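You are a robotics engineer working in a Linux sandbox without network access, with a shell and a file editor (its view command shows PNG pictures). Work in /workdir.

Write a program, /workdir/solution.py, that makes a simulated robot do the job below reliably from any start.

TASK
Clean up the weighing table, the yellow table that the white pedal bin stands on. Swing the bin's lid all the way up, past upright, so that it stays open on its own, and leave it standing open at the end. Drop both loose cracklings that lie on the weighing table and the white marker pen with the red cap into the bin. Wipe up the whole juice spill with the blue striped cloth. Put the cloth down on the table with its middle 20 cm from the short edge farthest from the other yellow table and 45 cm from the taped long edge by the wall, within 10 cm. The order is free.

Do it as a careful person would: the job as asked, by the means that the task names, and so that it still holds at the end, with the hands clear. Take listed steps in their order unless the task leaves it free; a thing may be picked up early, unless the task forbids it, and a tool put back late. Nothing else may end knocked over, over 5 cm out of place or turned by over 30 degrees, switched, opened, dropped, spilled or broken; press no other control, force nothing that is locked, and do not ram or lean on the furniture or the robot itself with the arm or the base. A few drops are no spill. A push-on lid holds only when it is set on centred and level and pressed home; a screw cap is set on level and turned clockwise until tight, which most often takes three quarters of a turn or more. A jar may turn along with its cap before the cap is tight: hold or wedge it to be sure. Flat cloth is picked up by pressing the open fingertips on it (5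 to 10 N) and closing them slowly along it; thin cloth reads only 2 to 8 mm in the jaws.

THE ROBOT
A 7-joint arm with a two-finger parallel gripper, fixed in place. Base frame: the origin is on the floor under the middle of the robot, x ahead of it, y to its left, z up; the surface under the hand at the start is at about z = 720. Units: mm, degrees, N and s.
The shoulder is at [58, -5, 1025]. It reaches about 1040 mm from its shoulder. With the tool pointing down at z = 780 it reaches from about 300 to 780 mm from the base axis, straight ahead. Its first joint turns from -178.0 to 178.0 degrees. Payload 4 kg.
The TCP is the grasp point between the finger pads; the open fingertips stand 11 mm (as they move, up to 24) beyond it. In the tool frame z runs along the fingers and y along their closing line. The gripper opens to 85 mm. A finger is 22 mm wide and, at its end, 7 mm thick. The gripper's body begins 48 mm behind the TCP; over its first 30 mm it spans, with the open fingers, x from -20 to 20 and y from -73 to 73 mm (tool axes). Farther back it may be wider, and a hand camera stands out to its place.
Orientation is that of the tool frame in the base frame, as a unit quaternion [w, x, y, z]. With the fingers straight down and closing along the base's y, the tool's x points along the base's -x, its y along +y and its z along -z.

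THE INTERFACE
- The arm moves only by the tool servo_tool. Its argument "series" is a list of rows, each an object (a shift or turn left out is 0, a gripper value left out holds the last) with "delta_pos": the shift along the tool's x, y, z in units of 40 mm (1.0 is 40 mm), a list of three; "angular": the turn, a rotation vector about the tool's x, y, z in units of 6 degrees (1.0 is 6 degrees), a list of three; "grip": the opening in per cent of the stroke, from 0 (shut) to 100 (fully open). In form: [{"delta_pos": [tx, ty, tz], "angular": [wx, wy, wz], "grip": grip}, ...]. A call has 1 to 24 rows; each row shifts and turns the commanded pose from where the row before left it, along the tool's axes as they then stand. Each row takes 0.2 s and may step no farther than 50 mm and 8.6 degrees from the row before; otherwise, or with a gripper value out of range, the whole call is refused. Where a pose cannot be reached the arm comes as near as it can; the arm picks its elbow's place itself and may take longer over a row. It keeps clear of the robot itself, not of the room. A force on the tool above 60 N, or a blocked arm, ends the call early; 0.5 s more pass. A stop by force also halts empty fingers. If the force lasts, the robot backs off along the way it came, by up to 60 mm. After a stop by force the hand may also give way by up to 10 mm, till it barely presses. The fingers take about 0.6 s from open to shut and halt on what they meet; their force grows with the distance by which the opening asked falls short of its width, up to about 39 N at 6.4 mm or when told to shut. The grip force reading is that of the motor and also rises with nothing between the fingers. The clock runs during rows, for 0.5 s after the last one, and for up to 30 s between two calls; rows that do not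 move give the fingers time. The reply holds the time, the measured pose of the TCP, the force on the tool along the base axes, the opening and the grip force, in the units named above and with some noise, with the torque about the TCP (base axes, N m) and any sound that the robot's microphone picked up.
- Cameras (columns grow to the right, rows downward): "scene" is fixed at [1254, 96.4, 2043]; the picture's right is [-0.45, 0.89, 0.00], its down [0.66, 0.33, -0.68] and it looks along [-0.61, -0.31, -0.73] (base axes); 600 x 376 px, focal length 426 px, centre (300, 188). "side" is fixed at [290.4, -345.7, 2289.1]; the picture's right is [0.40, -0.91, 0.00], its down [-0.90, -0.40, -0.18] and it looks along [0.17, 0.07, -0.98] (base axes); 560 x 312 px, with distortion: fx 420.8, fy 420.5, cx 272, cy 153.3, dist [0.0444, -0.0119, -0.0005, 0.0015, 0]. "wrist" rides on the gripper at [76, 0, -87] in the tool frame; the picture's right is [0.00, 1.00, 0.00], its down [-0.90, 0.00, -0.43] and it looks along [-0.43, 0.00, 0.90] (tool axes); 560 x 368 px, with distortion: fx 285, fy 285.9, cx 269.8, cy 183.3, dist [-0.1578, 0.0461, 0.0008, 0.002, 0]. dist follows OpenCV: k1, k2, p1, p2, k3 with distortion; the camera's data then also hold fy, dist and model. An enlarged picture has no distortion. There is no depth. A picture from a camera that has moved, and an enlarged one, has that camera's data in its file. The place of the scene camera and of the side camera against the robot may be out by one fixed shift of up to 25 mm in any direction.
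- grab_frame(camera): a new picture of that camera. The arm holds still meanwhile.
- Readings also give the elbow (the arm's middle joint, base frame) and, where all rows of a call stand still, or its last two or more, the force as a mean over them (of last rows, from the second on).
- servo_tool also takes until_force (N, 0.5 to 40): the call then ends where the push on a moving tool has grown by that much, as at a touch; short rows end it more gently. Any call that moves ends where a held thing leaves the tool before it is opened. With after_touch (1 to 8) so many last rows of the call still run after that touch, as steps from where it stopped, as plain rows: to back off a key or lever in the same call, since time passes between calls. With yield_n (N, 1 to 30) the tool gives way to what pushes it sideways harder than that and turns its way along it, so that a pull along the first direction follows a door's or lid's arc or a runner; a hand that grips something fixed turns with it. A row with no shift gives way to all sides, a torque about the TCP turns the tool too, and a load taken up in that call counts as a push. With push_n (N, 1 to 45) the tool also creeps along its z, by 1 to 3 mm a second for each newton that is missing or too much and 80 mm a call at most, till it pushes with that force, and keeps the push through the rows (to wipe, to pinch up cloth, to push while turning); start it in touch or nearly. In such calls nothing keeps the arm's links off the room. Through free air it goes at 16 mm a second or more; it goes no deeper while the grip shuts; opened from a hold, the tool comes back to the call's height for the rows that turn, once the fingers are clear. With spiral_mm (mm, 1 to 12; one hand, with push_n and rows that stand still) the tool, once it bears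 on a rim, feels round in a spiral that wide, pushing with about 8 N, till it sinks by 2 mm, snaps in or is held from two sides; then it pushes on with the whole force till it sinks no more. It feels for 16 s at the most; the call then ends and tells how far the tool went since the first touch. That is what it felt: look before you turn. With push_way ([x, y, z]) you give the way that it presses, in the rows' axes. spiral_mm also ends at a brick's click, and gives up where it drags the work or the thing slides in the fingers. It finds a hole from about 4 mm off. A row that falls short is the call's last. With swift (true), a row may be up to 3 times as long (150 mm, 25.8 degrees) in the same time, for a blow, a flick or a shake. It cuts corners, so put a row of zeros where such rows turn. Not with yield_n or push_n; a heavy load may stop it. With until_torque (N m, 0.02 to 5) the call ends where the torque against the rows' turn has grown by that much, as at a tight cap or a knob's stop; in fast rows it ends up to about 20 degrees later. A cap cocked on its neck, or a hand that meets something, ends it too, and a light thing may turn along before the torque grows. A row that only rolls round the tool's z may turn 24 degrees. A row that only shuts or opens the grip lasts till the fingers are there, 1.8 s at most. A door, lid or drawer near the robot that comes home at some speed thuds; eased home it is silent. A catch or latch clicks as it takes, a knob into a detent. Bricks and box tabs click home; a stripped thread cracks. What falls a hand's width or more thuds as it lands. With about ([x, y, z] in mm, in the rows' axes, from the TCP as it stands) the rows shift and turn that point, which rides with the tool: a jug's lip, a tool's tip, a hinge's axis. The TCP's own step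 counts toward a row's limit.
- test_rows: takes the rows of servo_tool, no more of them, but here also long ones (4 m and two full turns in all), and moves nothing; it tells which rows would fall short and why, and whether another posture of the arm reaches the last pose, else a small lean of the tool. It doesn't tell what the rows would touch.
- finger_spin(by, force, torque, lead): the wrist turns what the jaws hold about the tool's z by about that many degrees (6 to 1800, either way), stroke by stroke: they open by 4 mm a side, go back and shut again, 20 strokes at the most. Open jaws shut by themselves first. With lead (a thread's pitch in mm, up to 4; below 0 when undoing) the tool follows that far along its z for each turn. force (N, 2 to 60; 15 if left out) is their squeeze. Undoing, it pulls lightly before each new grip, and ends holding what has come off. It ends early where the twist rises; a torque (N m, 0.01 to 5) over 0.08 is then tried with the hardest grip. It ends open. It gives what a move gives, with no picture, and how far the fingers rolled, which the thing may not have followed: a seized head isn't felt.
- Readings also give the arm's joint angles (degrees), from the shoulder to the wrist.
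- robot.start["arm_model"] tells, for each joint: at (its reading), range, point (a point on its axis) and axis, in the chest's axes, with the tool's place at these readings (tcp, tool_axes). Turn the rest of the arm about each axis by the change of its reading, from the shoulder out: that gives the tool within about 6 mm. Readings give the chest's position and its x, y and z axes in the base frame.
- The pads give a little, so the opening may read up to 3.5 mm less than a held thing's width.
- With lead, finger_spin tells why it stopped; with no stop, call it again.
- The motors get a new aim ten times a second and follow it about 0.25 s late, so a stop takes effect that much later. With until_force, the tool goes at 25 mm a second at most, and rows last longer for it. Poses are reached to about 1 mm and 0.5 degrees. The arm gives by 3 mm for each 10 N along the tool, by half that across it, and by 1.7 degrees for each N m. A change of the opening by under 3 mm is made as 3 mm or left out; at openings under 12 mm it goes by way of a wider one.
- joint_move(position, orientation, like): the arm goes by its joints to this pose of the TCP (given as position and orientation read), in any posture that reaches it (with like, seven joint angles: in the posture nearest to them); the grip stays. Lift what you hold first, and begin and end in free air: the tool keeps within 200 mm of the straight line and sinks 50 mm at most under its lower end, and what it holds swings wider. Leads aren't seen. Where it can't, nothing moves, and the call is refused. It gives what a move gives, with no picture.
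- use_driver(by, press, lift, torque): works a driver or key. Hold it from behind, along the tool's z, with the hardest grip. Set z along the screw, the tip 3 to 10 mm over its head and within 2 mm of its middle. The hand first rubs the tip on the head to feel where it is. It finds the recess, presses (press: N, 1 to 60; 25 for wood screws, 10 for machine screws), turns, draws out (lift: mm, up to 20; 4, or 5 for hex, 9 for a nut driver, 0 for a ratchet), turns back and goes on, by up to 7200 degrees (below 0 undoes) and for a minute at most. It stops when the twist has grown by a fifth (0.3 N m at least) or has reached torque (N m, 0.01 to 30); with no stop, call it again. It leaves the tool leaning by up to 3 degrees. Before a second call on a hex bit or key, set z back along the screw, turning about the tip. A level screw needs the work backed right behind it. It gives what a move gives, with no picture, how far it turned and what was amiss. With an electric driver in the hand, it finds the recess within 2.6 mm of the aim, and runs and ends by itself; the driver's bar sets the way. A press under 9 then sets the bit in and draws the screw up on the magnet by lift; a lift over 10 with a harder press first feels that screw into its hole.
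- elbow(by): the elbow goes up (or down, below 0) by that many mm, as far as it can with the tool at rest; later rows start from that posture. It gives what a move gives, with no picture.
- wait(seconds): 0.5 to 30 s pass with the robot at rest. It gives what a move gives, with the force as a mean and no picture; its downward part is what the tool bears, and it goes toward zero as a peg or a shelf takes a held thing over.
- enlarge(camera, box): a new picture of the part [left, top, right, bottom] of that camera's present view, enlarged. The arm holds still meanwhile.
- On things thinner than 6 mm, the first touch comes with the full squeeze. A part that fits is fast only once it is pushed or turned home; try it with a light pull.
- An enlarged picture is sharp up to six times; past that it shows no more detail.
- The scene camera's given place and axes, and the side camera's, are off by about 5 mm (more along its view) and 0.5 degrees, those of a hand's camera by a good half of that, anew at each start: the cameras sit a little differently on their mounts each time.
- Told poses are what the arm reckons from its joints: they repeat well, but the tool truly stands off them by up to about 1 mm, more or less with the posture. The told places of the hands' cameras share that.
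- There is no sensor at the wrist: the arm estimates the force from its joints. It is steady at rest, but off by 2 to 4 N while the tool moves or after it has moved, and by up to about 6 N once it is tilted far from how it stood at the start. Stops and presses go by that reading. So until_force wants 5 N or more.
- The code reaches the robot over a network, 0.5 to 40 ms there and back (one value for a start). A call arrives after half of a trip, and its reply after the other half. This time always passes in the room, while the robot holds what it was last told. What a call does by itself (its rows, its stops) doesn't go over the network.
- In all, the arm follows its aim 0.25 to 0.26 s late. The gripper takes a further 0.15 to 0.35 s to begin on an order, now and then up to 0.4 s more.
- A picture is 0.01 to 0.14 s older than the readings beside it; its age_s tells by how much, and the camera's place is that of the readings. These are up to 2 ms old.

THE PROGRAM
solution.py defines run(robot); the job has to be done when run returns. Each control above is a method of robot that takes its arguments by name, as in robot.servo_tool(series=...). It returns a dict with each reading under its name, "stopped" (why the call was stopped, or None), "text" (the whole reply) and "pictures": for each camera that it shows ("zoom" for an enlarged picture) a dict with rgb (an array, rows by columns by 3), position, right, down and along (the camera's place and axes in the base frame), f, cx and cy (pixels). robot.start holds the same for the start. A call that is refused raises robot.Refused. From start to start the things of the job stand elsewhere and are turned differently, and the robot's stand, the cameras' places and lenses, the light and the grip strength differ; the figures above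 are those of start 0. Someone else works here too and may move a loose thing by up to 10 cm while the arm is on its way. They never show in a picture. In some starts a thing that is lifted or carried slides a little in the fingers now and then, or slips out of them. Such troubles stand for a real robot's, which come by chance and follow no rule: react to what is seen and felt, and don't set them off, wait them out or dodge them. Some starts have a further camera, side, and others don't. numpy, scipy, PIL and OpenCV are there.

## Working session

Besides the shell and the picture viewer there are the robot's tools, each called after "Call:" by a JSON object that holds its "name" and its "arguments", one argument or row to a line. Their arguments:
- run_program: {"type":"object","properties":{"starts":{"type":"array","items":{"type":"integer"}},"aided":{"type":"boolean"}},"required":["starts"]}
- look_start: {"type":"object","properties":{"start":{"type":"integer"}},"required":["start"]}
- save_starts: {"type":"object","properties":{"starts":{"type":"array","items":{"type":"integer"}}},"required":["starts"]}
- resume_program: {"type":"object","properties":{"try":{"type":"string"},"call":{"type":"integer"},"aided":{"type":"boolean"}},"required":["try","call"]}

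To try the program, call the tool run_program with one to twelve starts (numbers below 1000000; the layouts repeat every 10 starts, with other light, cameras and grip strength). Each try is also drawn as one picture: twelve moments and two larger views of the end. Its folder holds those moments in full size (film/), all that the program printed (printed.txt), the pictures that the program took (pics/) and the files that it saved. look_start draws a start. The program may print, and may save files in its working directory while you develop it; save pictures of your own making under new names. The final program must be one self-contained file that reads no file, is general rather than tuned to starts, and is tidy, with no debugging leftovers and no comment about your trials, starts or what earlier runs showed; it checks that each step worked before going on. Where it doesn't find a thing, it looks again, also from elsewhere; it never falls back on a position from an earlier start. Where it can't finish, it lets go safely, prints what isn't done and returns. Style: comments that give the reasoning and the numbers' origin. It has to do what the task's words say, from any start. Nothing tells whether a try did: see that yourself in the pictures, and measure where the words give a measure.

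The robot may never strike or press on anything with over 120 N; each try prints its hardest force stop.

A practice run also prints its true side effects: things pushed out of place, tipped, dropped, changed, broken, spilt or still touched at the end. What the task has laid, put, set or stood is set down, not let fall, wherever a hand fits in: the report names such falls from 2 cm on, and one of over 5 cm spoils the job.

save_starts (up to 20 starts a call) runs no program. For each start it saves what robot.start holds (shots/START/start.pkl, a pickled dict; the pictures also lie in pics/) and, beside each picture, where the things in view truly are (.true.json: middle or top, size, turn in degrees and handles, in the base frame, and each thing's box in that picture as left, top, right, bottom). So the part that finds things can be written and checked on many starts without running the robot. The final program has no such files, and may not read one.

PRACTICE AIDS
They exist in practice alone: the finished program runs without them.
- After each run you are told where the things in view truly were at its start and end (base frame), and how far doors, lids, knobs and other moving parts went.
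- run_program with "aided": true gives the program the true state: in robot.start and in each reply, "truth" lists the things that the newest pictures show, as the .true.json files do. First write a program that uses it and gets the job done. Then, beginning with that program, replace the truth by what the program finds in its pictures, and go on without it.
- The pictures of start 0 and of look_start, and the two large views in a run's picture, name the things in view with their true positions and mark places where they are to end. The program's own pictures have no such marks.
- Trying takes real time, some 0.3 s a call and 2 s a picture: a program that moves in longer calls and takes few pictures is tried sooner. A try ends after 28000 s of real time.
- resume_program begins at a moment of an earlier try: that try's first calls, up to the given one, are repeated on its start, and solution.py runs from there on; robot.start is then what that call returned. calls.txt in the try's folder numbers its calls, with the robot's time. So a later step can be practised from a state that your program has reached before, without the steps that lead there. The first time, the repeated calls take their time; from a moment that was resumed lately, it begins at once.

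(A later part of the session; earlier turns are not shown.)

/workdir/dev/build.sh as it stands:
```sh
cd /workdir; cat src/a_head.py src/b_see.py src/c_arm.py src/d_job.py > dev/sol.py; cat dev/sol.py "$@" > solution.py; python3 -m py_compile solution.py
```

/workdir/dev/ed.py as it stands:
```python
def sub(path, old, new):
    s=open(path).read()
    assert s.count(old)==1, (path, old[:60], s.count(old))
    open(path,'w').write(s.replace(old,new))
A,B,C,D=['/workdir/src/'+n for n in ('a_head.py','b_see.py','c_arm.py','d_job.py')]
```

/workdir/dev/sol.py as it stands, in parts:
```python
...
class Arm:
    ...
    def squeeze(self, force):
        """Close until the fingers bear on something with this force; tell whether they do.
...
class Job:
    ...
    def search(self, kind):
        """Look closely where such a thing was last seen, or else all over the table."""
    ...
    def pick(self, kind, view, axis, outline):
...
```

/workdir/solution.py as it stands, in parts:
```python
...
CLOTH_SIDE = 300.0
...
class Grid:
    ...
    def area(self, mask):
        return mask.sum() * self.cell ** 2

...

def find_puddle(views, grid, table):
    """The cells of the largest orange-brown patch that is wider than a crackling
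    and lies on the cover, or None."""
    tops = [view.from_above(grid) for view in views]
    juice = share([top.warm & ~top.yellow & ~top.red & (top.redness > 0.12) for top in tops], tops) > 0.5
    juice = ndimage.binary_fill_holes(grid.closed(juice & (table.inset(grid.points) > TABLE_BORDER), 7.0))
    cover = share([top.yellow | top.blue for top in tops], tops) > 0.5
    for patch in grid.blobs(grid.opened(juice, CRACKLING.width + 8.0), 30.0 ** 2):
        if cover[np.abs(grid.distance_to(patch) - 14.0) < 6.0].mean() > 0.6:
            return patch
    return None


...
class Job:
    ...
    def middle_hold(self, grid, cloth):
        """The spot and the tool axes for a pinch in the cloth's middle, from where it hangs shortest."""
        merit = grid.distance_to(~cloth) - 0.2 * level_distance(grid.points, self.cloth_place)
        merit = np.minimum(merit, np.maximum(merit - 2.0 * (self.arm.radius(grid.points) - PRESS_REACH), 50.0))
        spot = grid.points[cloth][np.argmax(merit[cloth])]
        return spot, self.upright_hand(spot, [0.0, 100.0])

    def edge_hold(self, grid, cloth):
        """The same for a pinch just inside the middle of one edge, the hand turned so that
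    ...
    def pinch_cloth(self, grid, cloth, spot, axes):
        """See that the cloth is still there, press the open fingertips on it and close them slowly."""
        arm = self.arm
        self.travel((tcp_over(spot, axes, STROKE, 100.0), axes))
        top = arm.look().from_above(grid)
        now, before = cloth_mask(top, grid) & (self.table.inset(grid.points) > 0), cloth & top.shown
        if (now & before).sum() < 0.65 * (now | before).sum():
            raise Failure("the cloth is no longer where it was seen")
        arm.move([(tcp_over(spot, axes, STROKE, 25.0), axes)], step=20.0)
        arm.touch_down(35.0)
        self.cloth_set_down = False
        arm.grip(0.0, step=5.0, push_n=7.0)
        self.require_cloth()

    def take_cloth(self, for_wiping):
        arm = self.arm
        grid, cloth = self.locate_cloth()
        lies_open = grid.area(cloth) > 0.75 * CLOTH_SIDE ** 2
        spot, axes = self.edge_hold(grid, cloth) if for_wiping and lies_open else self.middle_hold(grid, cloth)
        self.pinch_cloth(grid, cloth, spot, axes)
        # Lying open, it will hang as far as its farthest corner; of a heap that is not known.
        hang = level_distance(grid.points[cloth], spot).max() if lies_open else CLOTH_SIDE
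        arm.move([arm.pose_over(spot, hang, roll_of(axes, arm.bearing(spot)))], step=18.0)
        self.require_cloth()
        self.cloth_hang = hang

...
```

View /workdir/pics/s.png

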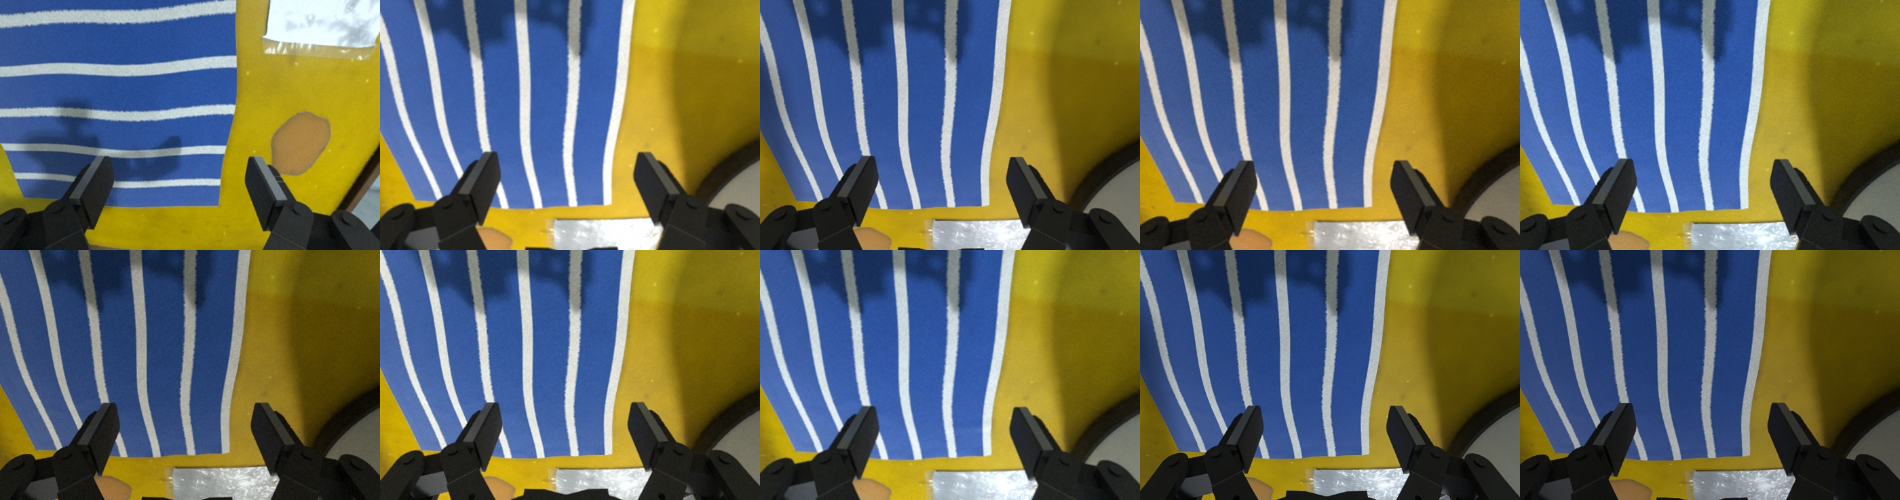

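```bash
cd /workdir && python3 - <<'E'
exec(open('dev/ed.py').read())
sub(B,'''def find_puddle(views, grid, table):''','''def lies_open(cloth, grid):
    return grid.area(cloth) > 0.75 * CLOTH_SIDE ** 2


def find_puddle(views, grid, table):''')
sub(D,'''        if (now & before).sum() < 0.65 * (now | before).sum():
''','''        # Two pictures of a flat cloth agree unless it has shifted by 30 mm; a heap's outline changes with the view.
        if (now & before).sum() < (0.85 if lies_open(cloth, grid) else 0.65) * (now | before).sum():
''')
sub(D,'''        lies_open = grid.area(cloth) > 0.75 * CLOTH_SIDE ** 2
        spot, axes = self.edge_hold(grid, cloth) if for_wiping and lies_open else self.middle_hold(grid, cloth)
''','''        flat = lies_open(cloth, grid)
        spot, axes = self.edge_hold(grid, cloth) if for_wiping and flat else self.middle_hold(grid, cloth)
''')
sub(D,'.max() if lies_open else CLOTH_SIDE','.max() if flat else CLOTH_SIDE')
E
sh dev/build.sh; awk 'length>120' solution.py; for d in runs/053_start7*; do echo $d; grep -E " pick\(|squeeze|carry_to_bin" $d/trace.txt | sed -e 's/ q \[[^]]*\]//; s/(crackling.*) ->/(crackling) ->/; s/(marker.*) ->/(marker) ->/; s/: the held thing.*one//' | cut -c1-120; done
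```

```text
runs/053_start70
  78.8 squeeze(12.0) -> True | tips [375.5   4.  721.2] w 24.1 F 13
  79.7 pick(crackling) -> EXC stopped in row 3 | tips [374.4   3.7 750.1] w 17.0 F 0
  98.4 squeeze(12.0) -> True | tips [373.7   3.6 720.3] w 26.3 F 19
  99.7 squeeze(8.0) -> True | tips [374.1   3.3 763.3] w 26.3 F 19
  99.7 pick(crackling) -> None | tips [374.1   3.3 763.3] w 26.3 F 19
 103.3 squeeze(8.0) -> True | tips [ 599.8 -208.1  769.8] w 26.3 F 20
 107.4 squeeze(8.0) -> True | tips [ 599.8 -209.  1151.8] w 26.3 F 20
 110.4 squeeze(8.0) -> True | tips [ 599.6 -471.3 1157.1] w 26.3 F 20
 110.4 carry_to_bin() -> None | tips [ 599.6 -471.3 1157.1] w 26.3 F 20
 133.8 squeeze(12.0) -> True | tips [438.2 168.3 720.1] w 16.3 F 12
 135.2 squeeze(8.0) -> True | tips [438.2 168.  764.8] w 16.3 F 12
 135.2 pick(marker) -> None | tips [438.2 168.  764.8] w 16.3 F 12
 139.3 squeeze(8.0) -> True | tips [ 601.9 -206.1  769.3] w 16.3 F 12
 143.4 squeeze(8.0) -> True | tips [ 601.1 -204.7 1151.9] w 16.3 F 12
 146.3 squeeze(8.0) -> True | tips [ 600.3 -472.7 1154.9] w 16.3 F 12
 146.3 carry_to_bin() -> None | tips [ 600.3 -472.7 1154.9] w 16.3 F 12
 170.0 squeeze(12.0) -> True | tips [390.6 116.3 720.3] w 24.1 F 13
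 171.3 squeeze(8.0) -> True | tips [390.1 116.1 764.5] w 24.1 F 13
 171.3 pick(crackling) -> None | tips [390.1 116.1 764.5] w 24.1 F 13
 175.4 squeeze(8.0) -> True | tips [ 600.5 -207.   767.6] w 24.1 F 13
 179.6 squeeze(8.0) -> True | tips [ 599.8 -207.  1152.1] w 24.1 F 13
 182.5 squeeze(8.0) -> True | tips [ 600.9 -471.6 1155.2] w 24.1 F 13
 182.5 carry_to_bin() -> None | tips [ 600.9 -471.6 1155.2] w 24.1 F 13
runs/053_start71
  76.5 squeeze(12.0) -> True | tips [337.6  41.2 720.3] w 24.0 F 15
  77.8 squeeze(8.0) -> True | tips [337.6  40.8 764.6] w 24.0 F 14
  77.8 pick(crackling) -> None | tips [337.6  40.8 764.6] w 24.0 F 14
  81.6 squeeze(8.0) -> True | tips [ 553.4 -255.6  769.6] w 24.0 F 14
  85.8 squeeze(8.0) -> True | tips [ 553.  -253.8 1151.5] w 24.0 F 13
  88.8 squeeze(8.0) -> True | tips [ 553.1 -521.  1156.3] w 24.0 F 14
  88.8 carry_to_bin() -> None | tips [ 553.1 -521.  1156.3] w 24.0 F 14
 108.7 squeeze(12.0) -> True | tips [ 337.4 -189.7  720.1] w 26.4 F 13
 110.0 squeeze(8.0) -> True | tips [ 337.9 -190.   765.3] w 26.4 F 14
 110.0 pick(crackling) -> None | tips [ 337.9 -190.   765.3] w 26.4 F 14
 112.8 squeeze(8.0) -> True | tips [ 554.2 -255.2  768.7] w 26.4 F 13
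 117.0 squeeze(8.0) -> True | tips [ 552.9 -255.5 1151. ] w 26.4 F 13
 120.0 squeeze(8.0) -> True | tips [ 553.7 -521.1 1155.1] w 26.4 F 14
 120.0 carry_to_bin() -> None | tips [ 553.7 -521.1 1155.1] w 26.4 F 14
 141.7 squeeze(12.0) -> True | tips [390.3 119.  720. ] w 16.3 F 14
 143.0 squeeze(8.0) -> True | tips [389.4 118.9 764.9] w 16.3 F 14
 143.0 pick(marker) -> None | tips [389.4 118.9 764.9] w 16.3 F 14
 147.1 squeeze(8.0) -> True | tips [ 554.8 -254.2  770.5] w 16.3 F 14
 151.2 squeeze(8.0) -> True | tips [ 553.9 -256.4 1149.9] w 16.3 F 15
 154.2 squeeze(8.0) -> True | tips [ 553.3 -521.2 1156.6] w 16.3 F 14
 154.2 carry_to_bin() -> None | tips [ 553.3 -521.2 1156.6] w 16.3 F 14
runs/053_start72
  80.2 squeeze(12.0) -> True | tips [306.5 130.2 720.8] w 26.4 F 13
  82.8 squeeze(8.0) -> True | tips [306.6 129.9 765. ] w 23.3 F 16
  82.8 pick(crackling) -> None | tips [306.6 129.9 765. ] w 23.3 F 16
  87.3 squeeze(8.0) -> True | tips [ 594.5 -210.5  769.9] w 23.3 F 16
  91.5 squeeze(8.0) -> True | tips [ 596.  -208.1 1151. ] w 23.3 F 15
  94.8 squeeze(8.0) -> True | tips [ 551.2 -471.7 1156. ] w 23.3 F 15
  94.8 carry_to_bin() -> None | tips [ 551.2 -471.7 1156. ] w 23.3 F 15
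 117.0 squeeze(12.0) -> True | tips [ 388.8 -107.8  720.5] w 25.2 F 18
 118.3 squeeze(8.0) -> True | tips [ 388.4 -107.6  764.3] w 25.2 F 19
 118.3 pick(crackling) -> None | tips [ 388.4 -107.6  764.3] w 25.2 F 19
 121.3 squeeze(8.0) -> True | tips [ 596.1 -210.   769.6] w 25.2 F 19
 125.4 squeeze(8.0) -> True | tips [ 596.  -210.7 1152.2] w 25.2 F 19
 128.3 squeeze(8.0) -> True | tips [ 550.3 -471.2 1155.2] w 25.2 F 19
 128.3 carry_to_bin() -> None | tips [ 550.3 -471.2 1155.2] w 25.2 F 19
 150.7 squeeze(12.0) -> True | tips [390.4 168.4 720.4] w 16.3 F 17
 152.0 squeeze(8.0) -> True | tips [390.  168.3 765.5] w 16.3 F 16
 152.0 pick(marker) -> None | tips [390.  168.3 765.5] w 16.3 F 16
 156.3 squeeze(8.0) -> True | tips [ 594.8 -211.2  767.7] w 16.3 F 17
 160.4 squeeze(8.0) -> True | tips [ 596.2 -209.4 1151.7] w 16.3 F 17
 163.4 squeeze(8.0) -> True | tips [ 550.5 -471.6 1155.1] w 16.3 F 17
 163.4 carry_to_bin() -> None | tips [ 550.5 -471.6 1155.1] w 16.3 F 17
runs/053_start73
  80.5 squeeze(12.0) -> True | tips [ 145.8 -228.1  721.7] w 25.2 F 14
  81.8 squeeze(8.0) -> True | tips [ 146.3 -227.8  766.3] w 25.2 F 14
  81.8 pick(crackling) -> None | tips [ 146.3 -227.8  766.3] w 25.2 F 14
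  84.7 squeeze(8.0) -> True | tips [ 223.7 -515.6  769.1] w 25.2 F 14
  89.0 carry_to_bin() -> EXC stopped in row 18 | tips [ 224.6 -514.4 1150.9] w 20.9 F 0
 111.5 squeeze(12.0) -> True | tips [ 185.  -491.8  720.4] w 26.5 F 19
 113.3 squeeze(8.0) -> True | tips [ 185.3 -491.4  765. ] w 24.8 F 9
 113.3 pick(crackling) -> None | tips [ 185.3 -491.4  765. ] w 24.8 F 9
 116.3 squeeze(8.0) -> True | tips [ 223.9 -515.   769.5] w 24.8 F 9
 120.6 squeeze(8.0) -> True | tips [ 222.5 -514.6 1151.4] w 24.8 F 9
 124.3 squeeze(8.0) -> True | tips [  22.5 -685.6 1155.3] w 24.8 F 9
 124.3 carry_to_bin() -> None | tips [  22.5 -685.6 1155.3] w 24.8 F 9
 148.0 squeeze(12.0) -> True | tips [ 358.7 -119.4  720.5] w 16.4 F 22
 149.4 squeeze(8.0) -> True | tips [ 359.2 -119.5  765.1] w 16.4 F 22
 149.4 pick(marker) -> None | tips [ 359.2 -119.5  765.1] w 16.4 F 22
 153.8 squeeze(8.0) -> True | tips [ 224.8 -515.4  771.2] w 16.4 F 22
 158.7 squeeze(8.0) -> True | tips [ 223.7 -514.7 1152.2] w 16.4 F 22
 161.6 squeeze(8.0) -> True | tips [  21.7 -686.4 1152.9] w 16.4 F 22
 161.6 carry_to_bin() -> None | tips [  21.7 -686.4 1152.9] w 16.4 F 22
 186.4 squeeze(12.0) -> True | tips [346.7 -45.9 720.7] w 25.2 F 13
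 187.8 squeeze(8.0) -> True | tips [345.8 -46.3 765.3] w 24.8 F 12
 187.8 pick(crackling) -> None | tips [345.8 -46.3 765.3] w 24.8 F 12
 190.5 carry_to_bin() -> EXC stopped in row 11 | tips [ 371.6 -278.5  767.4] w 20.9 F 0
 209.6 squeeze(12.0) -> True | tips [ 380.4 -187.9  720.2] w 25.6 F 15
 211.0 squeeze(8.0) -> True | tips [ 380.9 -188.   765. ] w 25.6 F 15
 211.0 pick(crackling) -> None | tips [ 380.9 -188.   765. ] w 25.6 F 15
 214.6 squeeze(8.0) -> True | tips [ 225.1 -515.3  767.5] w 25.6 F 15
 218.8 squeeze(8.0) -> True | tips [ 224.7 -515.2 1151.3] w 25.6 F 15
 221.8 squeeze(8.0) -> True | tips [  22.1 -686.1 1154.7] w 25.2 F 13
 221.8 carry_to_bin() -> None | tips [  22.1 -686.1 1154.7] w 25.2 F 13
runs/053_start74
  79.6 squeeze(12.0) -> True | tips [ 306.7 -205.9  720.2] w 25.4 F 15
  81.0 squeeze(8.0) -> True | tips [ 306.8 -206.2  764.9] w 25.4 F 15
  81.0 pick(crackling) -> None | tips [ 306.8 -206.2  764.9] w 25.4 F 15
  83.9 squeeze(8.0) -> True | tips [ 596.9 -214.5  769.7] w 25.4 F 15
  88.0 squeeze(8.0) -> True | tips [ 596.8 -211.9 1151.2] w 25.4 F 15
  91.0 carry_to_bin() -> EXC stopped in row 12 | tips [ 550.  -474.5 1155.6] w 17.9 F 0
 109.7 squeeze(12.0) -> True | tips [388.5 167.3 720.3] w 16.4 F 13
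 111.0 squeeze(8.0) -> True | tips [388.7 167.2 764.3] w 16.4 F 14
 111.0 pick(marker) -> None | tips [388.7 167.2 764.3] w 16.4 F 14
 115.4 squeeze(8.0) -> True | tips [ 595.4 -213.2  768.1] w 16.4 F 14
 119.5 squeeze(8.0) -> True | tips [ 595.9 -214.1 1151. ] w 16.4 F 14
 122.4 squeeze(8.0) -> True | tips [ 550.6 -474.4 1156.6] w 16.4 F 14
 122.4 carry_to_bin() -> None | tips [ 550.6 -474.4 1156.6] w 16.4 F 14
 146.7 squeeze(12.0) -> True | tips [375.5 229.8 720.4] w 25.4 F 16
 148.0 squeeze(8.0) -> True | tips [376.  229.8 764.5] w 25.4 F 15
 148.0 pick(crackling) -> None | tips [376.  229.8 764.5] w 25.4 F 15
 152.9 squeeze(8.0) -> True | tips [ 594.2 -213.5  770.2] w 25.4 F 15
 157.1 squeeze(8.0) -> True | tips [ 598.3 -212.2 1151.9] w 25.4 F 15
 160.1 squeeze(8.0) -> True | tips [ 550.3 -474.7 1155.6] w 25.4 F 15
 160.1 carry_to_bin() -> None | tips [ 550.3 -474.7 1155.6] w 25.4 F 15
runs/053_start75
  79.6 squeeze(12.0) -> True | tips [ 275.8 -208.6  720.4] w 24.8 F 24
  80.9 squeeze(8.0) -> True | tips [ 276.  -208.7  765. ] w 24.8 F 25
  80.9 pick(crackling) -> None | tips [ 276.  -208.7  765. ] w 24.8 F 25
  84.0 carry_to_bin() -> EXC stopped in row 14 | tips [ 585.5 -221.6  769.1] w 17.6 F 0
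  99.4 squeeze(12.0) -> True | tips [ 586.  -259.   720.5] w 26.0 F 15
 100.8 squeeze(8.0) -> True | tips [ 586.1 -258.4  765.1] w 26.0 F 14
 100.8 pick(crackling) -> None | tips [ 586.1 -258.4  765.1] w 26.0 F 14
 102.3 squeeze(8.0) -> True | tips [ 591.5 -223.7  770. ] w 26.0 F 14
 106.6 squeeze(8.0) -> True | tips [ 591.3 -222.1 1150.9] w 25.2 F 11
 109.5 squeeze(8.0) -> True | tips [ 501.3 -472.8 1154.7] w 25.2 F 12
 109.5 carry_to_bin() -> None | tips [ 501.3 -472.8 1154.7] w 25.2 F 12
 131.2 squeeze(12.0) -> True | tips [337.9 167.7 720. ] w 16.4 F 18
 132.6 squeeze(8.0) -> True | tips [337.7 167.9 765. ] w 16.4 F 17
 132.6 pick(marker) -> None | tips [337.7 167.9 765. ] w 16.4 F 17
 137.4 squeeze(8.0) -> True | tips [ 593.2 -223.1  767.9] w 16.4 F 18
 141.5 squeeze(8.0) -> True | tips [ 592.9 -221.7 1151.4] w 16.4 F 18
 144.5 squeeze(8.0) -> True | tips [ 501.1 -473.  1152.5] w 16.4 F 18
 144.5 carry_to_bin() -> None | tips [ 501.1 -473.  1152.5] w 16.4 F 18
 165.3 squeeze(12.0) -> True | tips [299.8  75.2 721.5] w 26.8 F 19
 166.7 squeeze(8.0) -> True | tips [300.2  75.4 766.2] w 24.8 F 12
 166.7 pick(crackling) -> None | tips [300.2  75.4 766.2] w 24.8 F 12
 170.2 carry_to_bin() -> EXC stopped in row 16 | tips [ 563.2 -152.5  767.8] w 20.8 F 0
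 189.0 squeeze(12.0) -> True | tips [538.2 -99.8 722. ] w 24.8 F 24
 190.3 squeeze(8.0) -> True | tips [ 537.8 -100.5  767. ] w 24.8 F 24
 190.3 pick(crackling) -> None | tips [ 537.8 -100.5  767. ] w 24.8 F 24
 192.8 squeeze(8.0) -> True | tips [ 590.9 -222.3  768.8] w 24.8 F 24
 196.9 squeeze(8.0) -> True | tips [ 592.  -221.3 1152.7] w 24.8 F 24
 199.9 squeeze(8.0) -> True | tips [ 501.  -472.4 1155. ] w 24.8 F 24
 199.9 carry_to_bin() -> None | tips [ 501.  -472.4 1155. ] w 24.8 F 24
runs/053_start76
  78.0 squeeze(12.0) -> True | tips [ 316.2 -230.8  720.3] w 24.1 F 15
  79.3 squeeze(8.0) -> True | tips [ 316.9 -230.4  765.2] w 24.1 F 15
  79.3 pick(crackling) -> None | tips [ 316.9 -230.4  765.2] w 24.1 F 15
  82.8 squeeze(8.0) -> True | tips [ 224.4 -519.3  770. ] w 24.1 F 14
  86.9 squeeze(8.0) -> True | tips [ 226.2 -517.1 1150.7] w 23.1 F 13
  90.0 squeeze(8.0) -> True | tips [  20.2 -688.9 1154.7] w 22.8 F 12
  90.0 carry_to_bin() -> None | tips [  20.2 -688.9 1154.7] w 22.8 F 12
 111.0 squeeze(12.0) -> True | tips [ 142.7 -213.4  722.1] w 26.4 F 13
 112.3 squeeze(8.0) -> True | tips [ 142.9 -213.1  766.9] w 26.4 F 13
 112.3 pick(crackling) -> None | tips [ 142.9 -213.1  766.9] w 26.4 F 13
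 116.0 squeeze(8.0) -> True | tips [ 223.7 -518.7  769.7] w 26.0 F 11
 120.1 squeeze(8.0) -> True | tips [ 223.6 -519.1 1150.9] w 26.0 F 11
 123.2 squeeze(8.0) -> True | tips [  19.8 -688.9 1155.8] w 25.2 F 10
 123.2 carry_to_bin() -> None | tips [  19.8 -688.9 1155.8] w 25.2 F 10
 136.1 pick(marker) -> EXC it is no longer where it was seen | tips [ 360.  -120.4  746.3] w 39.6 F 0
 153.6 squeeze(12.0) -> True | tips [ 303.7 -164.   720. ] w 16.4 F 14
 154.9 squeeze(8.0) -> True | tips [ 304.2 -164.6  765.4] w 16.4 F 14
 154.9 pick(marker) -> None | tips [ 304.2 -164.6  765.4] w 16.4 F 14
 158.7 squeeze(8.0) -> True | tips [ 224.4 -517.8  768.3] w 16.4 F 14
 162.8 squeeze(8.0) -> True | tips [ 226.8 -518.2 1149.2] w 16.4 F 14
 165.8 squeeze(8.0) -> True | tips [  20.4 -687.2 1154.6] w 16.4 F 14
 165.8 carry_to_bin() -> None | tips [  20.4 -687.2 1154.6] w 16.4 F 14
runs/053_start77
  79.1 squeeze(12.0) -> True | tips [ 275.2 -283.3  720.4] w 25.2 F 16
  80.5 squeeze(8.0) -> True | tips [ 274.8 -283.2  764.7] w 25.2 F 16
  80.5 pick(crackling) -> None | tips [ 274.8 -283.2  764.7] w 25.2 F 16
  84.0 carry_to_bin() -> EXC stopped in row 14 | tips [ 547.  -209.   770.6] w 18.0 F 0
 100.0 squeeze(12.0) -> True | tips [ 543.3 -215.9  721.7] w 27.6 F 14
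 101.3 squeeze(8.0) -> True | tips [ 543.1 -215.8  765.4] w 27.6 F 14
 101.3 pick(crackling) -> None | tips [ 543.1 -215.8  765.4] w 27.6 F 14
 103.5 squeeze(8.0) -> True | tips [ 546.8 -209.2  770. ] w 27.6 F 14
 107.6 squeeze(8.0) -> True | tips [ 546.1 -208.6 1149.7] w 27.6 F 14
 110.5 squeeze(8.0) -> True | tips [ 501.3 -469.8 1152.4] w 27.6 F 14
 110.5 carry_to_bin() -> None | tips [ 501.3 -469.8 1152.4] w 27.6 F 14
 134.0 squeeze(12.0) -> True | tips [338.5 170.6 720.1] w 16.3 F 27
 135.3 squeeze(8.0) -> True | tips [338.7 170.4 765.5] w 16.3 F 27
 135.3 pick(marker) -> None | tips [338.7 170.4 765.5] w 16.3 F 27
 139.6 squeeze(8.0) -> True | tips [ 547.4 -209.4  769.6] w 16.3 F 27
 143.9 squeeze(8.0) -> True | tips [ 546.5 -209.3 1148.8] w 16.3 F 28
 146.8 squeeze(8.0) -> True | tips [ 502.3 -469.6 1152.7] w 16.3 F 26
 146.8 carry_to_bin() -> None | tips [ 502.3 -469.6 1152.7] w 16.3 F 26
 171.5 squeeze(12.0) -> True | tips [351.3 234.3 720.2] w 25.9 F 16
 172.8 squeeze(8.0) -> True | tips [351.3 234.4 765. ] w 25.9 F 17
 172.8 pick(crackling) -> None | tips [351.3 234.4 765. ] w 25.9 F 17
 177.2 carry_to_bin() -> EXC stopped in row 21 | tips [ 547.5 -182.5  770.5] w 18.7 F 0
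 194.4 squeeze(12.0) -> True | tips [ 572.2 -172.4  721.9] w 24.5 F 15
 195.7 squeeze(8.0) -> True | tips [ 571.6 -171.7  766.6] w 24.5 F 14
 195.7 pick(crackling) -> None | tips [ 571.6 -171.7  766.6] w 24.5 F 14
 198.2 squeeze(8.0) -> True | tips [ 546.8 -208.9  770.5] w 24.0 F 14
 202.4 squeeze(8.0) -> True | tips [ 546.8 -208.4 1149.5] w 23.3 F 12
 206.2 squeeze(8.0) -> True | tips [ 502.2 -470.2 1154.8] w 23.3 F 12
 206.2 carry_to_bin() -> None | tips [ 502.2 -470.2 1154.8] w 23.3 F 12
runs/053_start78
  80.3 squeeze(12.0) -> True | tips [416.5  80.2 722. ] w 23.2 F 18
  81.6 pick(crackling) -> EXC stopped in row 4 | tips [416.6  79.5 764.3] w 14.0 F 0
  99.4 squeeze(12.0) -> True | tips [423.7  57.9 720.3] w 25.2 F 20
 100.7 squeeze(8.0) -> True | tips [424.3  58.2 764.8] w 25.2 F 20
 100.7 pick(crackling) -> None | tips [424.3  58.2 764.8] w 25.2 F 20
 104.2 squeeze(8.0) -> True | tips [ 597.2 -210.6  770.3] w 25.2 F 20
 108.5 squeeze(8.0) -> True | tips [ 595.9 -209.6 1151.4] w 25.2 F 20
 111.4 squeeze(8.0) -> True | tips [ 550.5 -472.5 1156.2] w 25.2 F 20
 111.4 carry_to_bin() -> None | tips [ 550.5 -472.5 1156.2] w 25.2 F 20
 133.8 squeeze(12.0) -> True | tips [387.5 166.9 720.4] w 16.4 F 21
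 135.1 squeeze(8.0) -> True | tips [387.7 167.  765.3] w 16.4 F 21
 135.1 pick(marker) -> None | tips [387.7 167.  765.3] w 16.4 F 21
 139.5 squeeze(8.0) -> True | tips [ 596.4 -211.2  766.5] w 16.4 F 21
 143.6 squeeze(8.0) -> True | tips [ 596.3 -209.9 1151.6] w 16.4 F 21
 146.8 squeeze(8.0) -> True | tips [ 551.8 -471.9 1154.5] w 16.4 F 21
 146.8 carry_to_bin() -> None | tips [ 551.8 -471.9 1154.5] w 16.4 F 21
 173.5 squeeze(12.0) -> True | tips [466.2 222.5 720.3] w 25.2 F 20
 174.8 squeeze(8.0) -> True | tips [466.6 222.  764.7] w 25.2 F 20
 174.8 pick(crackling) -> None | tips [466.6 222.  764.7] w 25.2 F 20
 179.7 squeeze(8.0) -> True | tips [ 596.6 -210.9  770.6] w 25.2 F 20
 183.8 squeeze(8.0) -> True | tips [ 596.7 -208.9 1152.9] w 25.2 F 21
 186.7 squeeze(8.0) -> True | tips [ 552.  -471.  1154.8] w 25.2 F 20
 186.7 carry_to_bin() -> None | tips [ 552.  -471.  1154.8] w 25.2 F 20
runs/053_start79
  78.8 squeeze(12.0) -> True | tips [ 286.5 -114.3  721.1] w 23.6 F 22
  80.1 squeeze(8.0) -> True | tips [ 286.3 -114.7  765.5] w 23.6 F 22
  80.1 pick(crackling) -> None | tips [ 286.3 -114.7  765.5] w 23.6 F 22
  83.0 squeeze(8.0) -> True | tips [ 548.7 -208.9  770.6] w 23.6 F 21
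  87.2 squeeze(8.0) -> True | tips [ 549.5 -210.4 1150.5] w 23.6 F 21
  90.1 squeeze(8.0) -> True | tips [ 501.5 -472.1 1153.5] w 23.6 F 21
  90.1 carry_to_bin() -> None | tips [ 501.5 -472.1 1153.5] w 23.6 F 21
 112.7 squeeze(12.0) -> True | tips [ 275.  -188.1  720.4] w 26.2 F 14
 114.0 squeeze(8.0) -> True | tips [ 274.4 -188.   764.8] w 26.2 F 14
 114.0 pick(crackling) -> None | tips [ 274.4 -188.   764.8] w 26.2 F 14
 114.6 carry_to_bin() -> EXC stopped in row 1 | tips [ 284.3 -185.5  764.1] w 18.6 F 0
 134.3 squeeze(12.0) -> True | tips [339.6 167.7 720.3] w 16.3 F 22
 135.7 squeeze(8.0) -> True | tips [339.8 167.5 765. ] w 16.3 F 22
 135.7 pick(marker) -> None | tips [339.8 167.5 765. ] w 16.3 F 22
 140.0 squeeze(8.0) -> True | tips [ 549.4 -209.5  769.1] w 16.3 F 22
 144.1 squeeze(8.0) -> True | tips [ 548.8 -210.3 1150.9] w 16.3 F 22
 147.0 squeeze(8.0) -> True | tips [ 503.3 -472.4 1154.7] w 16.3 F 22
 147.0 carry_to_bin() -> None | tips [ 503.3 -472.4 1154.7] w 16.3 F 22
 169.8 squeeze(12.0) -> True | tips [ 258.5 -205.8  720.5] w 25.5 F 14
 171.1 squeeze(8.0) -> True | tips [ 258.4 -206.   765.5] w 25.5 F 13
 171.1 pick(crackling) -> None | tips [ 258.4 -206.   765.5] w 25.5 F 13
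 174.0 squeeze(8.0) -> True | tips [ 548.9 -210.2  768.3] w 25.5 F 13
 178.2 squeeze(8.0) -> True | tips [ 549.2 -211.3 1149.9] w 25.5 F 14
 181.1 squeeze(8.0) -> True | tips [ 504.7 -470.9 1153.7] w 25.5 F 13
 181.1 carry_to_bin() -> None | tips [ 504.7 -470.9 1153.7] w 25.5 F 13
```

```bash
cd /workdir && for r in runs/03[1-9]_* runs/04[0-5]_*; do echo "== $r $(wc -l < $r/printed.txt)"; done; ls dev; sed -n 1,14p runs/044_*/printed.txt | cut -c1-200
```

```text
== runs/031_start59 17
== runs/032_start59 9
== runs/034_start59 1
== runs/035_start55 10
== runs/036_start55 6
== runs/037_start50 6
== runs/038_start50 11
== runs/039_start50 4
== runs/040_start50 11
== runs/041_start55 11
== runs/042_start50 3
== runs/043_start55 3
== runs/044_start50 0
== runs/044_start52 0
== runs/044_start53 0
== runs/044_start55 0
== runs/044_start57 0
== runs/044_start59 0
== runs/045_start50 2
== runs/045_start52 2
== runs/045_start55 2
== runs/045_start57 2
at.py
binview.py
build.sh
close.pkl
collect.py
data.py
drops.py
e1.py
e10.py
e11.py
e12.py
e13.py
e14.py
e15.py
e16.py
e17.py
e18.py
e19.py
e2.py
e3.py
e4.py
e5.py
e6.py
e7.py
e8.py
e9.py
ed.py
exp1.py
exp2.py
feat.pkl
hard.pkl
iou.py
lab.pkl
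lab2.pkl
lib0.py
mk2.py
mk3.py
near.py
newf.py
newf_radial.py
nocloth.py
p.py
sheet.py
sol.py
sol_046.py
sol_053.py
solold.py
state.py
t1.py
t10.py
t11.py
t12.py
t13.py
t14.py
t15.py
t16.py
t17.py
t18.py
t19.py
t2.py
t20.py
t21.py
t22.py
t23.py
t24.py
t25.py
t26.py
t27.py
t28.py
t29.py
t3.py
t4.py
t5.py
t6.py
t7.py
t8.py
t9.py
tr.sh
trace.py
wb.py
wetview.py
x1.py
x2.py
```

```bash
cd /workdir && for r in runs/03[5-9]_* runs/04[0-3]_* runs/045_*; do echo "== $r"; cut -c1-170 $r/printed.txt; done; ls -t dev/e*.py | head -8; cat dev/e14.py | head -60
```

```text
== runs/035_start55
touch tips 0.3 w 50.1 asked 50.1 G 0.3 F [-0.1, 1.0, 0.2]
set tips 2.8 w 50.1 asked 50.1 G 0.0 F [0.0, 1.7, -1.3]
grip tips 0.3 w 32.1 asked 32.0 G 0.0 F [0.2, 1.7, -0.9]
grip tips 0.2 w 29.1 asked 28.7 G 0.2 F [0.0, 1.3, 0.0]
grip tips 0.3 w 26.1 asked 25.4 G 2.1 F [-0.4, 0.6, 0.5]
grip tips -0.1 w 25.2 asked 22.1 G 10.7 F [-0.3, 0.8, 0.1]
up tips 2.2 w 25.2 asked 22.1 G 10.7 F [0.1, 0.9, -1.2]
up tips 7.9 w 25.2 asked 22.1 G 11.1 F [1.3, 0.9, -0.8]
up tips 20.2 w 25.2 asked 22.1 G 10.9 F [-0.5, 0.5, -0.4]
up tips 45.1 w 25.2 asked 22.1 G 10.6 F [0.2, 1.1, -0.7]
== runs/036_start55
start tips 1.1 w 24.9 G 8.6 F [-0.1, 1.6, 3.4]
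up tips 3.0 w 23.7 G 5.2 F [0.5, 1.4, 1.8]
stopped in row 1: the held thing left the tool; the commanded pose is now the measured one
up tips 7.6 w 21.9 G 0.1 F [0.9, 0.5, -0.8]
up tips 19.7 w 21.9 G 0.0 F [-0.7, 0.1, -0.5]
up tips 44.5 w 21.9 G 0.1 F [0.1, 1.7, -0.7]
== runs/037_start50
start tips 2.4 w 23.2 G 19.7 F [0.1, 0.0, 7.5]
up tips 3.9 w 22.0 G 16.3 F [1.1, -0.4, 3.5]
up tips 8.2 w 28.0 G 0.1 F [0.6, -2.4, 1.1]
stopped in row 1: the held thing left the tool; the commanded pose is now the measured one
up tips 12.4 w 18.5 G 0.0 F [0.4, -1.7, 1.3]
up tips 37.2 w 18.5 G 0.0 F [-0.6, -1.0, 0.9]
== runs/038_start50
Traceback (most recent call last):
  File "solution.py", line 1482, in run
    place=where(place)
  File "solution.py", line 1474, in where
    ps=[np.array(x['middle']) for x in t if 'crackling' in x['name']]
                 ~^^^^^^^^^^
KeyError: 'middle'
== runs/039_start50
0.3 0.0/20/2 1.1/10/-0 0.2/22/2 0.1/22/1 0.4/9/0 0.8/20/2 0.2/9/2 1.0/9/3 1.1/20/4 0.4/19/1 0.8/18/1 0.9/20/1
-1.2 0.1/21/4 0.1/11/4 0.2/20/4 0.1/12/4 0.1/12/4 0.0/19/5 0.1/10/6 0.1/8/4 0.2/20/5 0.2/17/7 0.1/16/5 0.4/20/4
0.3 1.0/14/3 0.0/13/1 0.4/18/1 0.2/19/2 0.3/20/2 0.7/13/1 0.6/20/1 0.8/12/3 0.2/13/1 0.2/15/-1 0.7/18/1 0.8/14/1
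-1.2 0.2/15/7 0.1/13/7 0.1/15/8 0.1/20/7 0.3/22/4 0.0/10/5 0.0/20/4 0.1/11/5 0.3/12/3 0.1/12/4 0.3/17/2 0.4/16/5
== runs/040_start50
Traceback (most recent call last):
  File "solution.py", line 1470, in run
    arm=Arm(robot); kind=CRACKLING
  File "solution.py", line 621, in __init__
    self.colour_gains = self._white_balance(View(robot.start["pictures"]["wrist"]))
                                                 ~~~~~~~~~~~~~~~~~~~~~~~^^^^^^^^^
KeyError: 'wrist'
== runs/041_start55
Traceback (most recent call last):
  File "solution.py", line 1470, in run
    arm=Arm(robot); kind=CRACKLING
  File "solution.py", line 621, in __init__
    self.colour_gains = self._white_balance(View(robot.start["pictures"]["wrist"]))
                                                 ~~~~~~~~~~~~~~~~~~~~~~~^^^^^^^^^
KeyError: 'wrist'
== runs/042_start50
was set at gap 0.3
0.8 squeezed tips 0.1 w 11.2 G 24.0 F 1.8
HELD tips 45.2 w 11.2 G 24.1 F 1.0
== runs/043_start55
was set at gap -0.6
0.8 squeezed tips 1.8 w 26.4 G 12.5 F 0.2
HELD tips 46.0 w 26.4 G 12.6 F -0.9
== runs/045_start50
26.0:4(1) 24.0:6(3) 23.2:20(4) 22.0:25(6) 20.8:38(6) 12.5:5(1)
24.5:9(3) 23.5:20(3) 22.8:36(3) 22.0:40(3) 22.0:40(-0)
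== runs/045_start52
28.1:7(1) 26.8:16(2) 25.5:26(4) 25.2:29(6) 23.1:29(-1) lost
25.5:12(2) 25.2:19(2) 24.7:29(2) 24.7:29(2) 24.7:28(-3)
== runs/045_start55
26.1:2(4) 25.5:12(4) 24.9:23(4) 24.0:27(4) 23.1:40(4) 22.8:40(-0)
29.7:2(0) 28.8:11(2) 27.6:22(3) 26.4:29(3) 24.3:35(4) 23.7:39(4) 23.7:39(-1)
== runs/045_start57
26.5:2(3) 25.5:11(5) 25.2:18(5) 25.2:24(5) 25.2:24(5) 24.7:24(1)
27.3:3(2) 26.5:12(4) 26.0:23(4) 25.5:24(4) 25.5:24(4) 25.5:25(1)
dev/e19.py
dev/e18.py
dev/e17.py
dev/e16.py
dev/e15.py
dev/e14.py
dev/e12.py
dev/e13.py

def run(robot):
    job=Job(robot); arm=job.arm; kind=CRACKLING
    job.survey(); job.calibrate()
    log=open('grasps.txt','w'); n=int(abs(job.hints[kind][0][1]))
    for place in job.hints[kind][:2]:
        for i in range(12):
            gap=(-1.2,0.0,1.2)[(n+i)%3]
            found=job.look_closely(kind,place)
            if not found: break
            axes,place=job.plan_grasp(kind,*found)
            arm.move(arm.arc((arm.position,arm.axes),(tcp_over(place, axes, 0.0, 70.0), axes)))
            arm.move([(tcp_over(place, axes, 50., 10.0), axes)], step=15.0, opening=50.)
            t=robot.grab_frame(camera='wrist')['truth']; t=t['things'] if isinstance(t,dict) else t
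            t=min([x for x in t if 'crackling' in x['name']],key=lambda x:level_distance(np.array(x['centre']),place))
            arm.touch_down(20.)
            surface = arm.position[2] - tcp_over(place, axes, arm.opening, 0.0)[2]
            if surface>2.: arm.shift(UP*60); break
            arm.move([(tcp_over(place, axes, kind.width - 3.0, gap), axes)])
            got=arm.position[2]-tcp_over(place,axes,25.,0.)[2]
            arm.grip(32.); arm.squeeze(); w=arm.opening
            s='%.1f %.1f %.1f %.0f %.0f'%(got,arm.tips[2]-720,w,arm.reply['grasp_force'],arm.reply['force'][2])
            res='ok'
            try:
                res='lift'; arm.shift(UP*20,step=12.); job.require_hold()
                res='carry'; p=arm.position; arm.move([(p+job.table.across*90,axes),(p,axes)]*3,step=28.); job.require_hold()
                res='ok' if abs(w-arm.opening)<0.7 else 'creep'
                arm.move([(tcp_over(place,axes,25.,max(got,0)+1.0),axes)],step=8.)
            except Failure: pass
            print(i,gap,res,s,t['tilt'],t['size'],file=log,flush=True)
            arm.grip(50.,step=20.); arm.shift(UP*40)
```

```bash
cd /workdir && cat runs/044_*/grasps.txt | awk '{b=($7<=11)?"<=11":($7<=15)?"12-15":($7<=19)?"16-19":"20+"; n[b]++; r[b" "$3]++} END{for(k in r) print k, r[k]; for(k in n) print k,"total",n[k]}' | sort; cat runs/044_*/grasps.txt | awk '$1==0'; cat runs/044_*/grasps.txt | awk '$3=="lift"||$3=="carry"'
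```

```text
12-15 carry 1
12-15 creep 1
12-15 lift 6
12-15 ok 37
12-15 total 45
16-19 carry 2
16-19 creep 5
16-19 lift 4
16-19 ok 27
16-19 total 38
20+ creep 1
20+ ok 16
20+ total 17
<=11 carry 6
<=11 creep 3
<=11 lift 5
<=11 ok 24
<=11 total 38
0 0.0 lift 0.1 1.1 23.2 19 3 0 [29.0, 28.0, 12.0]
0 0.0 ok -0.1 0.3 23.5 21 2 0 [27.0, 28.0, 13.0]
0 -1.2 lift -1.6 0.1 26.8 15 1 0 [27.0, 28.0, 13.0]
0 -1.2 ok -1.1 -0.1 25.5 13 1 0 [29.0, 28.0, 12.0]
0 -1.2 ok -1.7 1.8 25.2 13 3 0 [29.0, 28.0, 12.0]
0 -1.2 carry -1.1 1.3 24.1 19 8 0 [27.0, 28.0, 13.0]
0 -1.2 ok -1.6 0.1 25.5 12 4 0 [29.0, 28.0, 12.0]
0 -1.2 lift -1.9 1.2 26.4 16 4 0 [27.0, 28.0, 13.0]
0 1.2 lift 0.7 2.5 23.1 13 7 0 [29.0, 28.0, 12.0]
0 1.2 ok 1.2 1.1 25.2 8 3 0 [27.0, 28.0, 13.0]
0 -1.2 creep -1.1 0.8 24.1 18 4 0 [27.0, 28.0, 13.0]
0 -1.2 ok -1.5 -0.0 26.3 18 4 0 [29.0, 28.0, 12.0]
0 0.0 lift 0.1 1.1 23.2 19 3 0 [29.0, 28.0, 12.0]
6 0.0 lift -0.1 2.6 22.5 17 8 1 [29.0, 28.0, 12.0]
0 -1.2 lift -1.6 0.1 26.8 15 1 0 [27.0, 28.0, 13.0]
2 1.2 lift 1.0 1.5 26.5 14 0 0 [27.0, 28.0, 13.0]
3 -1.2 carry -2.1 0.0 28.1 8 3 0 [27.0, 28.0, 13.0]
2 1.2 lift 1.2 1.5 25.2 8 -3 0 [29.0, 28.0, 12.0]
4 0.0 lift -0.2 2.3 23.1 15 4 0 [29.0, 28.0, 12.0]
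8 1.2 lift 1.1 1.5 24.7 8 1 20 [29.0, 28.0, 12.0]
9 -1.2 carry -2.0 0.1 25.2 9 -2 20 [29.0, 28.0, 12.0]
1 0.0 carry -0.1 1.9 25.6 10 -0 0 [29.0, 28.0, 12.0]
7 0.0 lift -0.4 0.4 25.2 11 2 0 [29.0, 28.0, 12.0]
8 1.2 carry 1.0 2.6 23.1 16 5 20 [29.0, 28.0, 12.0]
0 -1.2 carry -1.1 1.3 24.1 19 8 0 [27.0, 28.0, 13.0]
7 0.0 carry -0.0 0.3 25.6 14 0 0 [27.0, 28.0, 13.0]
3 -1.2 carry -1.2 0.2 25.2 9 2 0 [29.0, 28.0, 12.0]
4 0.0 carry -0.5 0.2 25.2 10 2 0 [29.0, 28.0, 12.0]
0 -1.2 lift -1.9 1.2 26.4 16 4 0 [27.0, 28.0, 13.0]
2 1.2 lift 1.2 3.2 25.5 13 2 0 [27.0, 28.0, 13.0]
3 -1.2 lift -1.5 0.8 27.9 9 4 0 [27.0, 28.0, 13.0]
0 1.2 lift 0.7 2.5 23.1 13 7 0 [29.0, 28.0, 12.0]
3 1.2 lift 1.2 1.7 24.7 8 4 0 [29.0, 28.0, 12.0]
5 0.0 carry -0.5 0.2 25.2 9 2 20 [29.0, 28.0, 12.0]
1 0.0 lift -0.4 1.9 23.8 18 7 0 [29.0, 28.0, 12.0]
2 1.2 lift 0.7 1.5 25.2 12 4 20 [29.0, 28.0, 12.0]
```

```bash
cd /workdir && python3 - <<'E'
import glob,collections
R=[]
for f in glob.glob('runs/044_*/grasps.txt'):
    for l in open(f):
        p=l.split(); R.append((p[2],float(p[1]),float(p[3]),float(p[4]),float(p[5]),float(p[6]),float(p[7]),float(p[8])))
def tab(name,key,rows):
    d=collections.defaultdict(lambda:collections.Counter())
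    for r in rows: d[key(r)][r[0]]+=1
    print(name)
    for k in sorted(d): print('  ',k,dict(d[k]))
S=[r for r in R if r[5]>=12]
tab('climb',lambda r:min(int((r[3]-max(r[2],0))/0.5),4)*0.5,S)
tab('gap,climb>=0.8',lambda r:(r[1],r[3]-max(r[2],0)>=0.8),S)
tab('w',lambda r:int(r[4]),S)
tab('climb, weak',lambda r:min(int((r[3]-max(r[2],0))/0.5),4)*0.5,[r for r in R if r[5]<12])
E
```

```text
climb
   -1.0 {'ok': 1}
   -0.5 {'ok': 2}
   0.0 {'ok': 61, 'carry': 1, 'lift': 1, 'creep': 1}
   0.5 {'ok': 4, 'creep': 3, 'lift': 2}
   1.0 {'carry': 1, 'lift': 2, 'creep': 2, 'ok': 10}
   1.5 {'ok': 2, 'carry': 1, 'lift': 2, 'creep': 1}
   2.0 {'lift': 3}
gap,climb>=0.8
   (-1.2, False) {'ok': 23, 'lift': 1}
   (-1.2, True) {'ok': 6, 'carry': 1, 'lift': 1, 'creep': 2}
   (0.0, False) {'ok': 22, 'carry': 1}
   (0.0, True) {'lift': 4, 'ok': 3, 'creep': 3}
   (1.2, False) {'ok': 21, 'lift': 1, 'creep': 1}
   (1.2, True) {'carry': 1, 'creep': 1, 'lift': 3, 'ok': 5}
w
   22 {'ok': 2, 'lift': 1}
   23 {'carry': 1, 'ok': 29, 'lift': 4, 'creep': 5}
   24 {'carry': 1, 'ok': 17, 'creep': 2}
   25 {'ok': 16, 'carry': 1, 'lift': 2}
   26 {'ok': 12, 'lift': 3}
   27 {'ok': 4}
climb, weak
   0.0 {'ok': 20, 'lift': 3, 'carry': 5, 'creep': 1}
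   0.5 {'ok': 1, 'lift': 2, 'creep': 1}
   1.0 {'ok': 2, 'creep': 1}
   1.5 {'carry': 1, 'ok': 1}
```

```bash
cd /workdir && cat > dev/climb.py <<'E'
import glob,re,sys
rows=[]
for f in sys.argv[1:]:
    touch=None;cur=None
    for l in open(f+'/trace.txt'):
        m=re.search(r'tips \[(.*?)\]',l)
        if not m: continue
        z=float(m.group(1).split()[2])
        if 'touch_down' in l: touch=z
        elif 'squeeze(12' in l: cur=[f[-2:],touch,z,re.search(r' w (\S+)',l).group(1),l.split()[-1]]
        elif ' pick(' in l and cur:
            cur.append(l.split('pick(')[1][:4])
            if 'EXC' in l: rows.append(cur+['LIFT '+l.split('EXC')[1][:25]]); cur=None
        elif 'carry_to_bin' in l and cur:
            rows.append(cur+['CARRY' if 'EXC' in l else 'ok '+re.search(r' w (\S+)',l).group(1)]); cur=None
for r in sorted(rows,key=lambda r:r[2]-r[1]): print('%.1f'%(r[2]-r[1]),*r)
E
python3 dev/climb.py runs/053_start7*
```

```text
-0.5 71 720.5 720.0 16.3 14 mark ok 16.3
-0.5 77 720.7 720.2 25.9 16 crac CARRY
-0.4 71 720.5 720.1 26.4 13 crac ok 26.4
-0.4 75 720.4 720.0 16.4 18 mark ok 16.4
-0.3 79 720.7 720.4 26.2 14 crac CARRY
-0.3 73 722.0 721.7 25.2 14 crac CARRY
-0.2 70 720.5 720.3 24.1 13 crac ok 24.1
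-0.2 71 720.5 720.3 24.0 15 crac ok 24.0
-0.2 74 720.5 720.3 16.4 13 mark ok 16.4
-0.2 70 720.3 720.1 16.3 12 mark ok 16.3
-0.1 70 720.4 720.3 26.3 19 crac ok 26.3
-0.1 72 720.6 720.5 25.2 18 crac ok 25.2
-0.1 73 720.5 720.4 26.5 19 crac ok 24.8
-0.1 76 720.4 720.3 24.1 15 crac ok 22.8
-0.1 76 720.1 720.0 16.4 14 mark ok 16.4
-0.1 77 720.2 720.1 16.3 27 mark ok 16.3
-0.1 73 720.3 720.2 25.6 15 crac ok 25.2
0.0 74 720.2 720.2 25.4 15 crac CARRY
0.0 77 720.4 720.4 25.2 16 crac CARRY
0.0 79 721.1 721.1 23.6 22 crac ok 23.6
0.0 79 720.5 720.5 25.5 14 crac ok 25.5
0.1 78 720.2 720.3 25.2 20 crac ok 25.2
0.1 79 720.2 720.3 16.3 22 mark ok 16.3
0.1 72 720.3 720.4 16.3 17 mark ok 16.3
0.1 74 720.3 720.4 25.4 16 crac ok 25.4
0.1 75 720.3 720.4 24.8 24 crac CARRY
0.1 75 720.4 720.5 26.0 15 crac ok 25.2
0.1 77 721.6 721.7 27.6 14 crac ok 27.6
0.2 78 720.1 720.3 25.2 20 crac ok 25.2
0.2 73 720.3 720.5 16.4 22 mark ok 16.4
0.2 75 721.8 722.0 24.8 24 crac ok 24.8
0.3 72 720.5 720.8 26.4 13 crac ok 23.3
0.3 75 721.2 721.5 26.8 19 crac CARRY
0.3 77 721.6 721.9 24.5 15 crac ok 23.3
0.4 78 720.0 720.4 16.4 21 mark ok 16.4
0.4 73 720.3 720.7 25.2 13 crac CARRY
0.5 76 721.6 722.1 26.4 13 crac ok 25.2
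0.7 70 720.5 721.2 24.1 13 crac LIFT  stopped in row 3: the he
1.7 78 720.3 722.0 23.2 18 crac LIFT  stopped in row 4: the he
```

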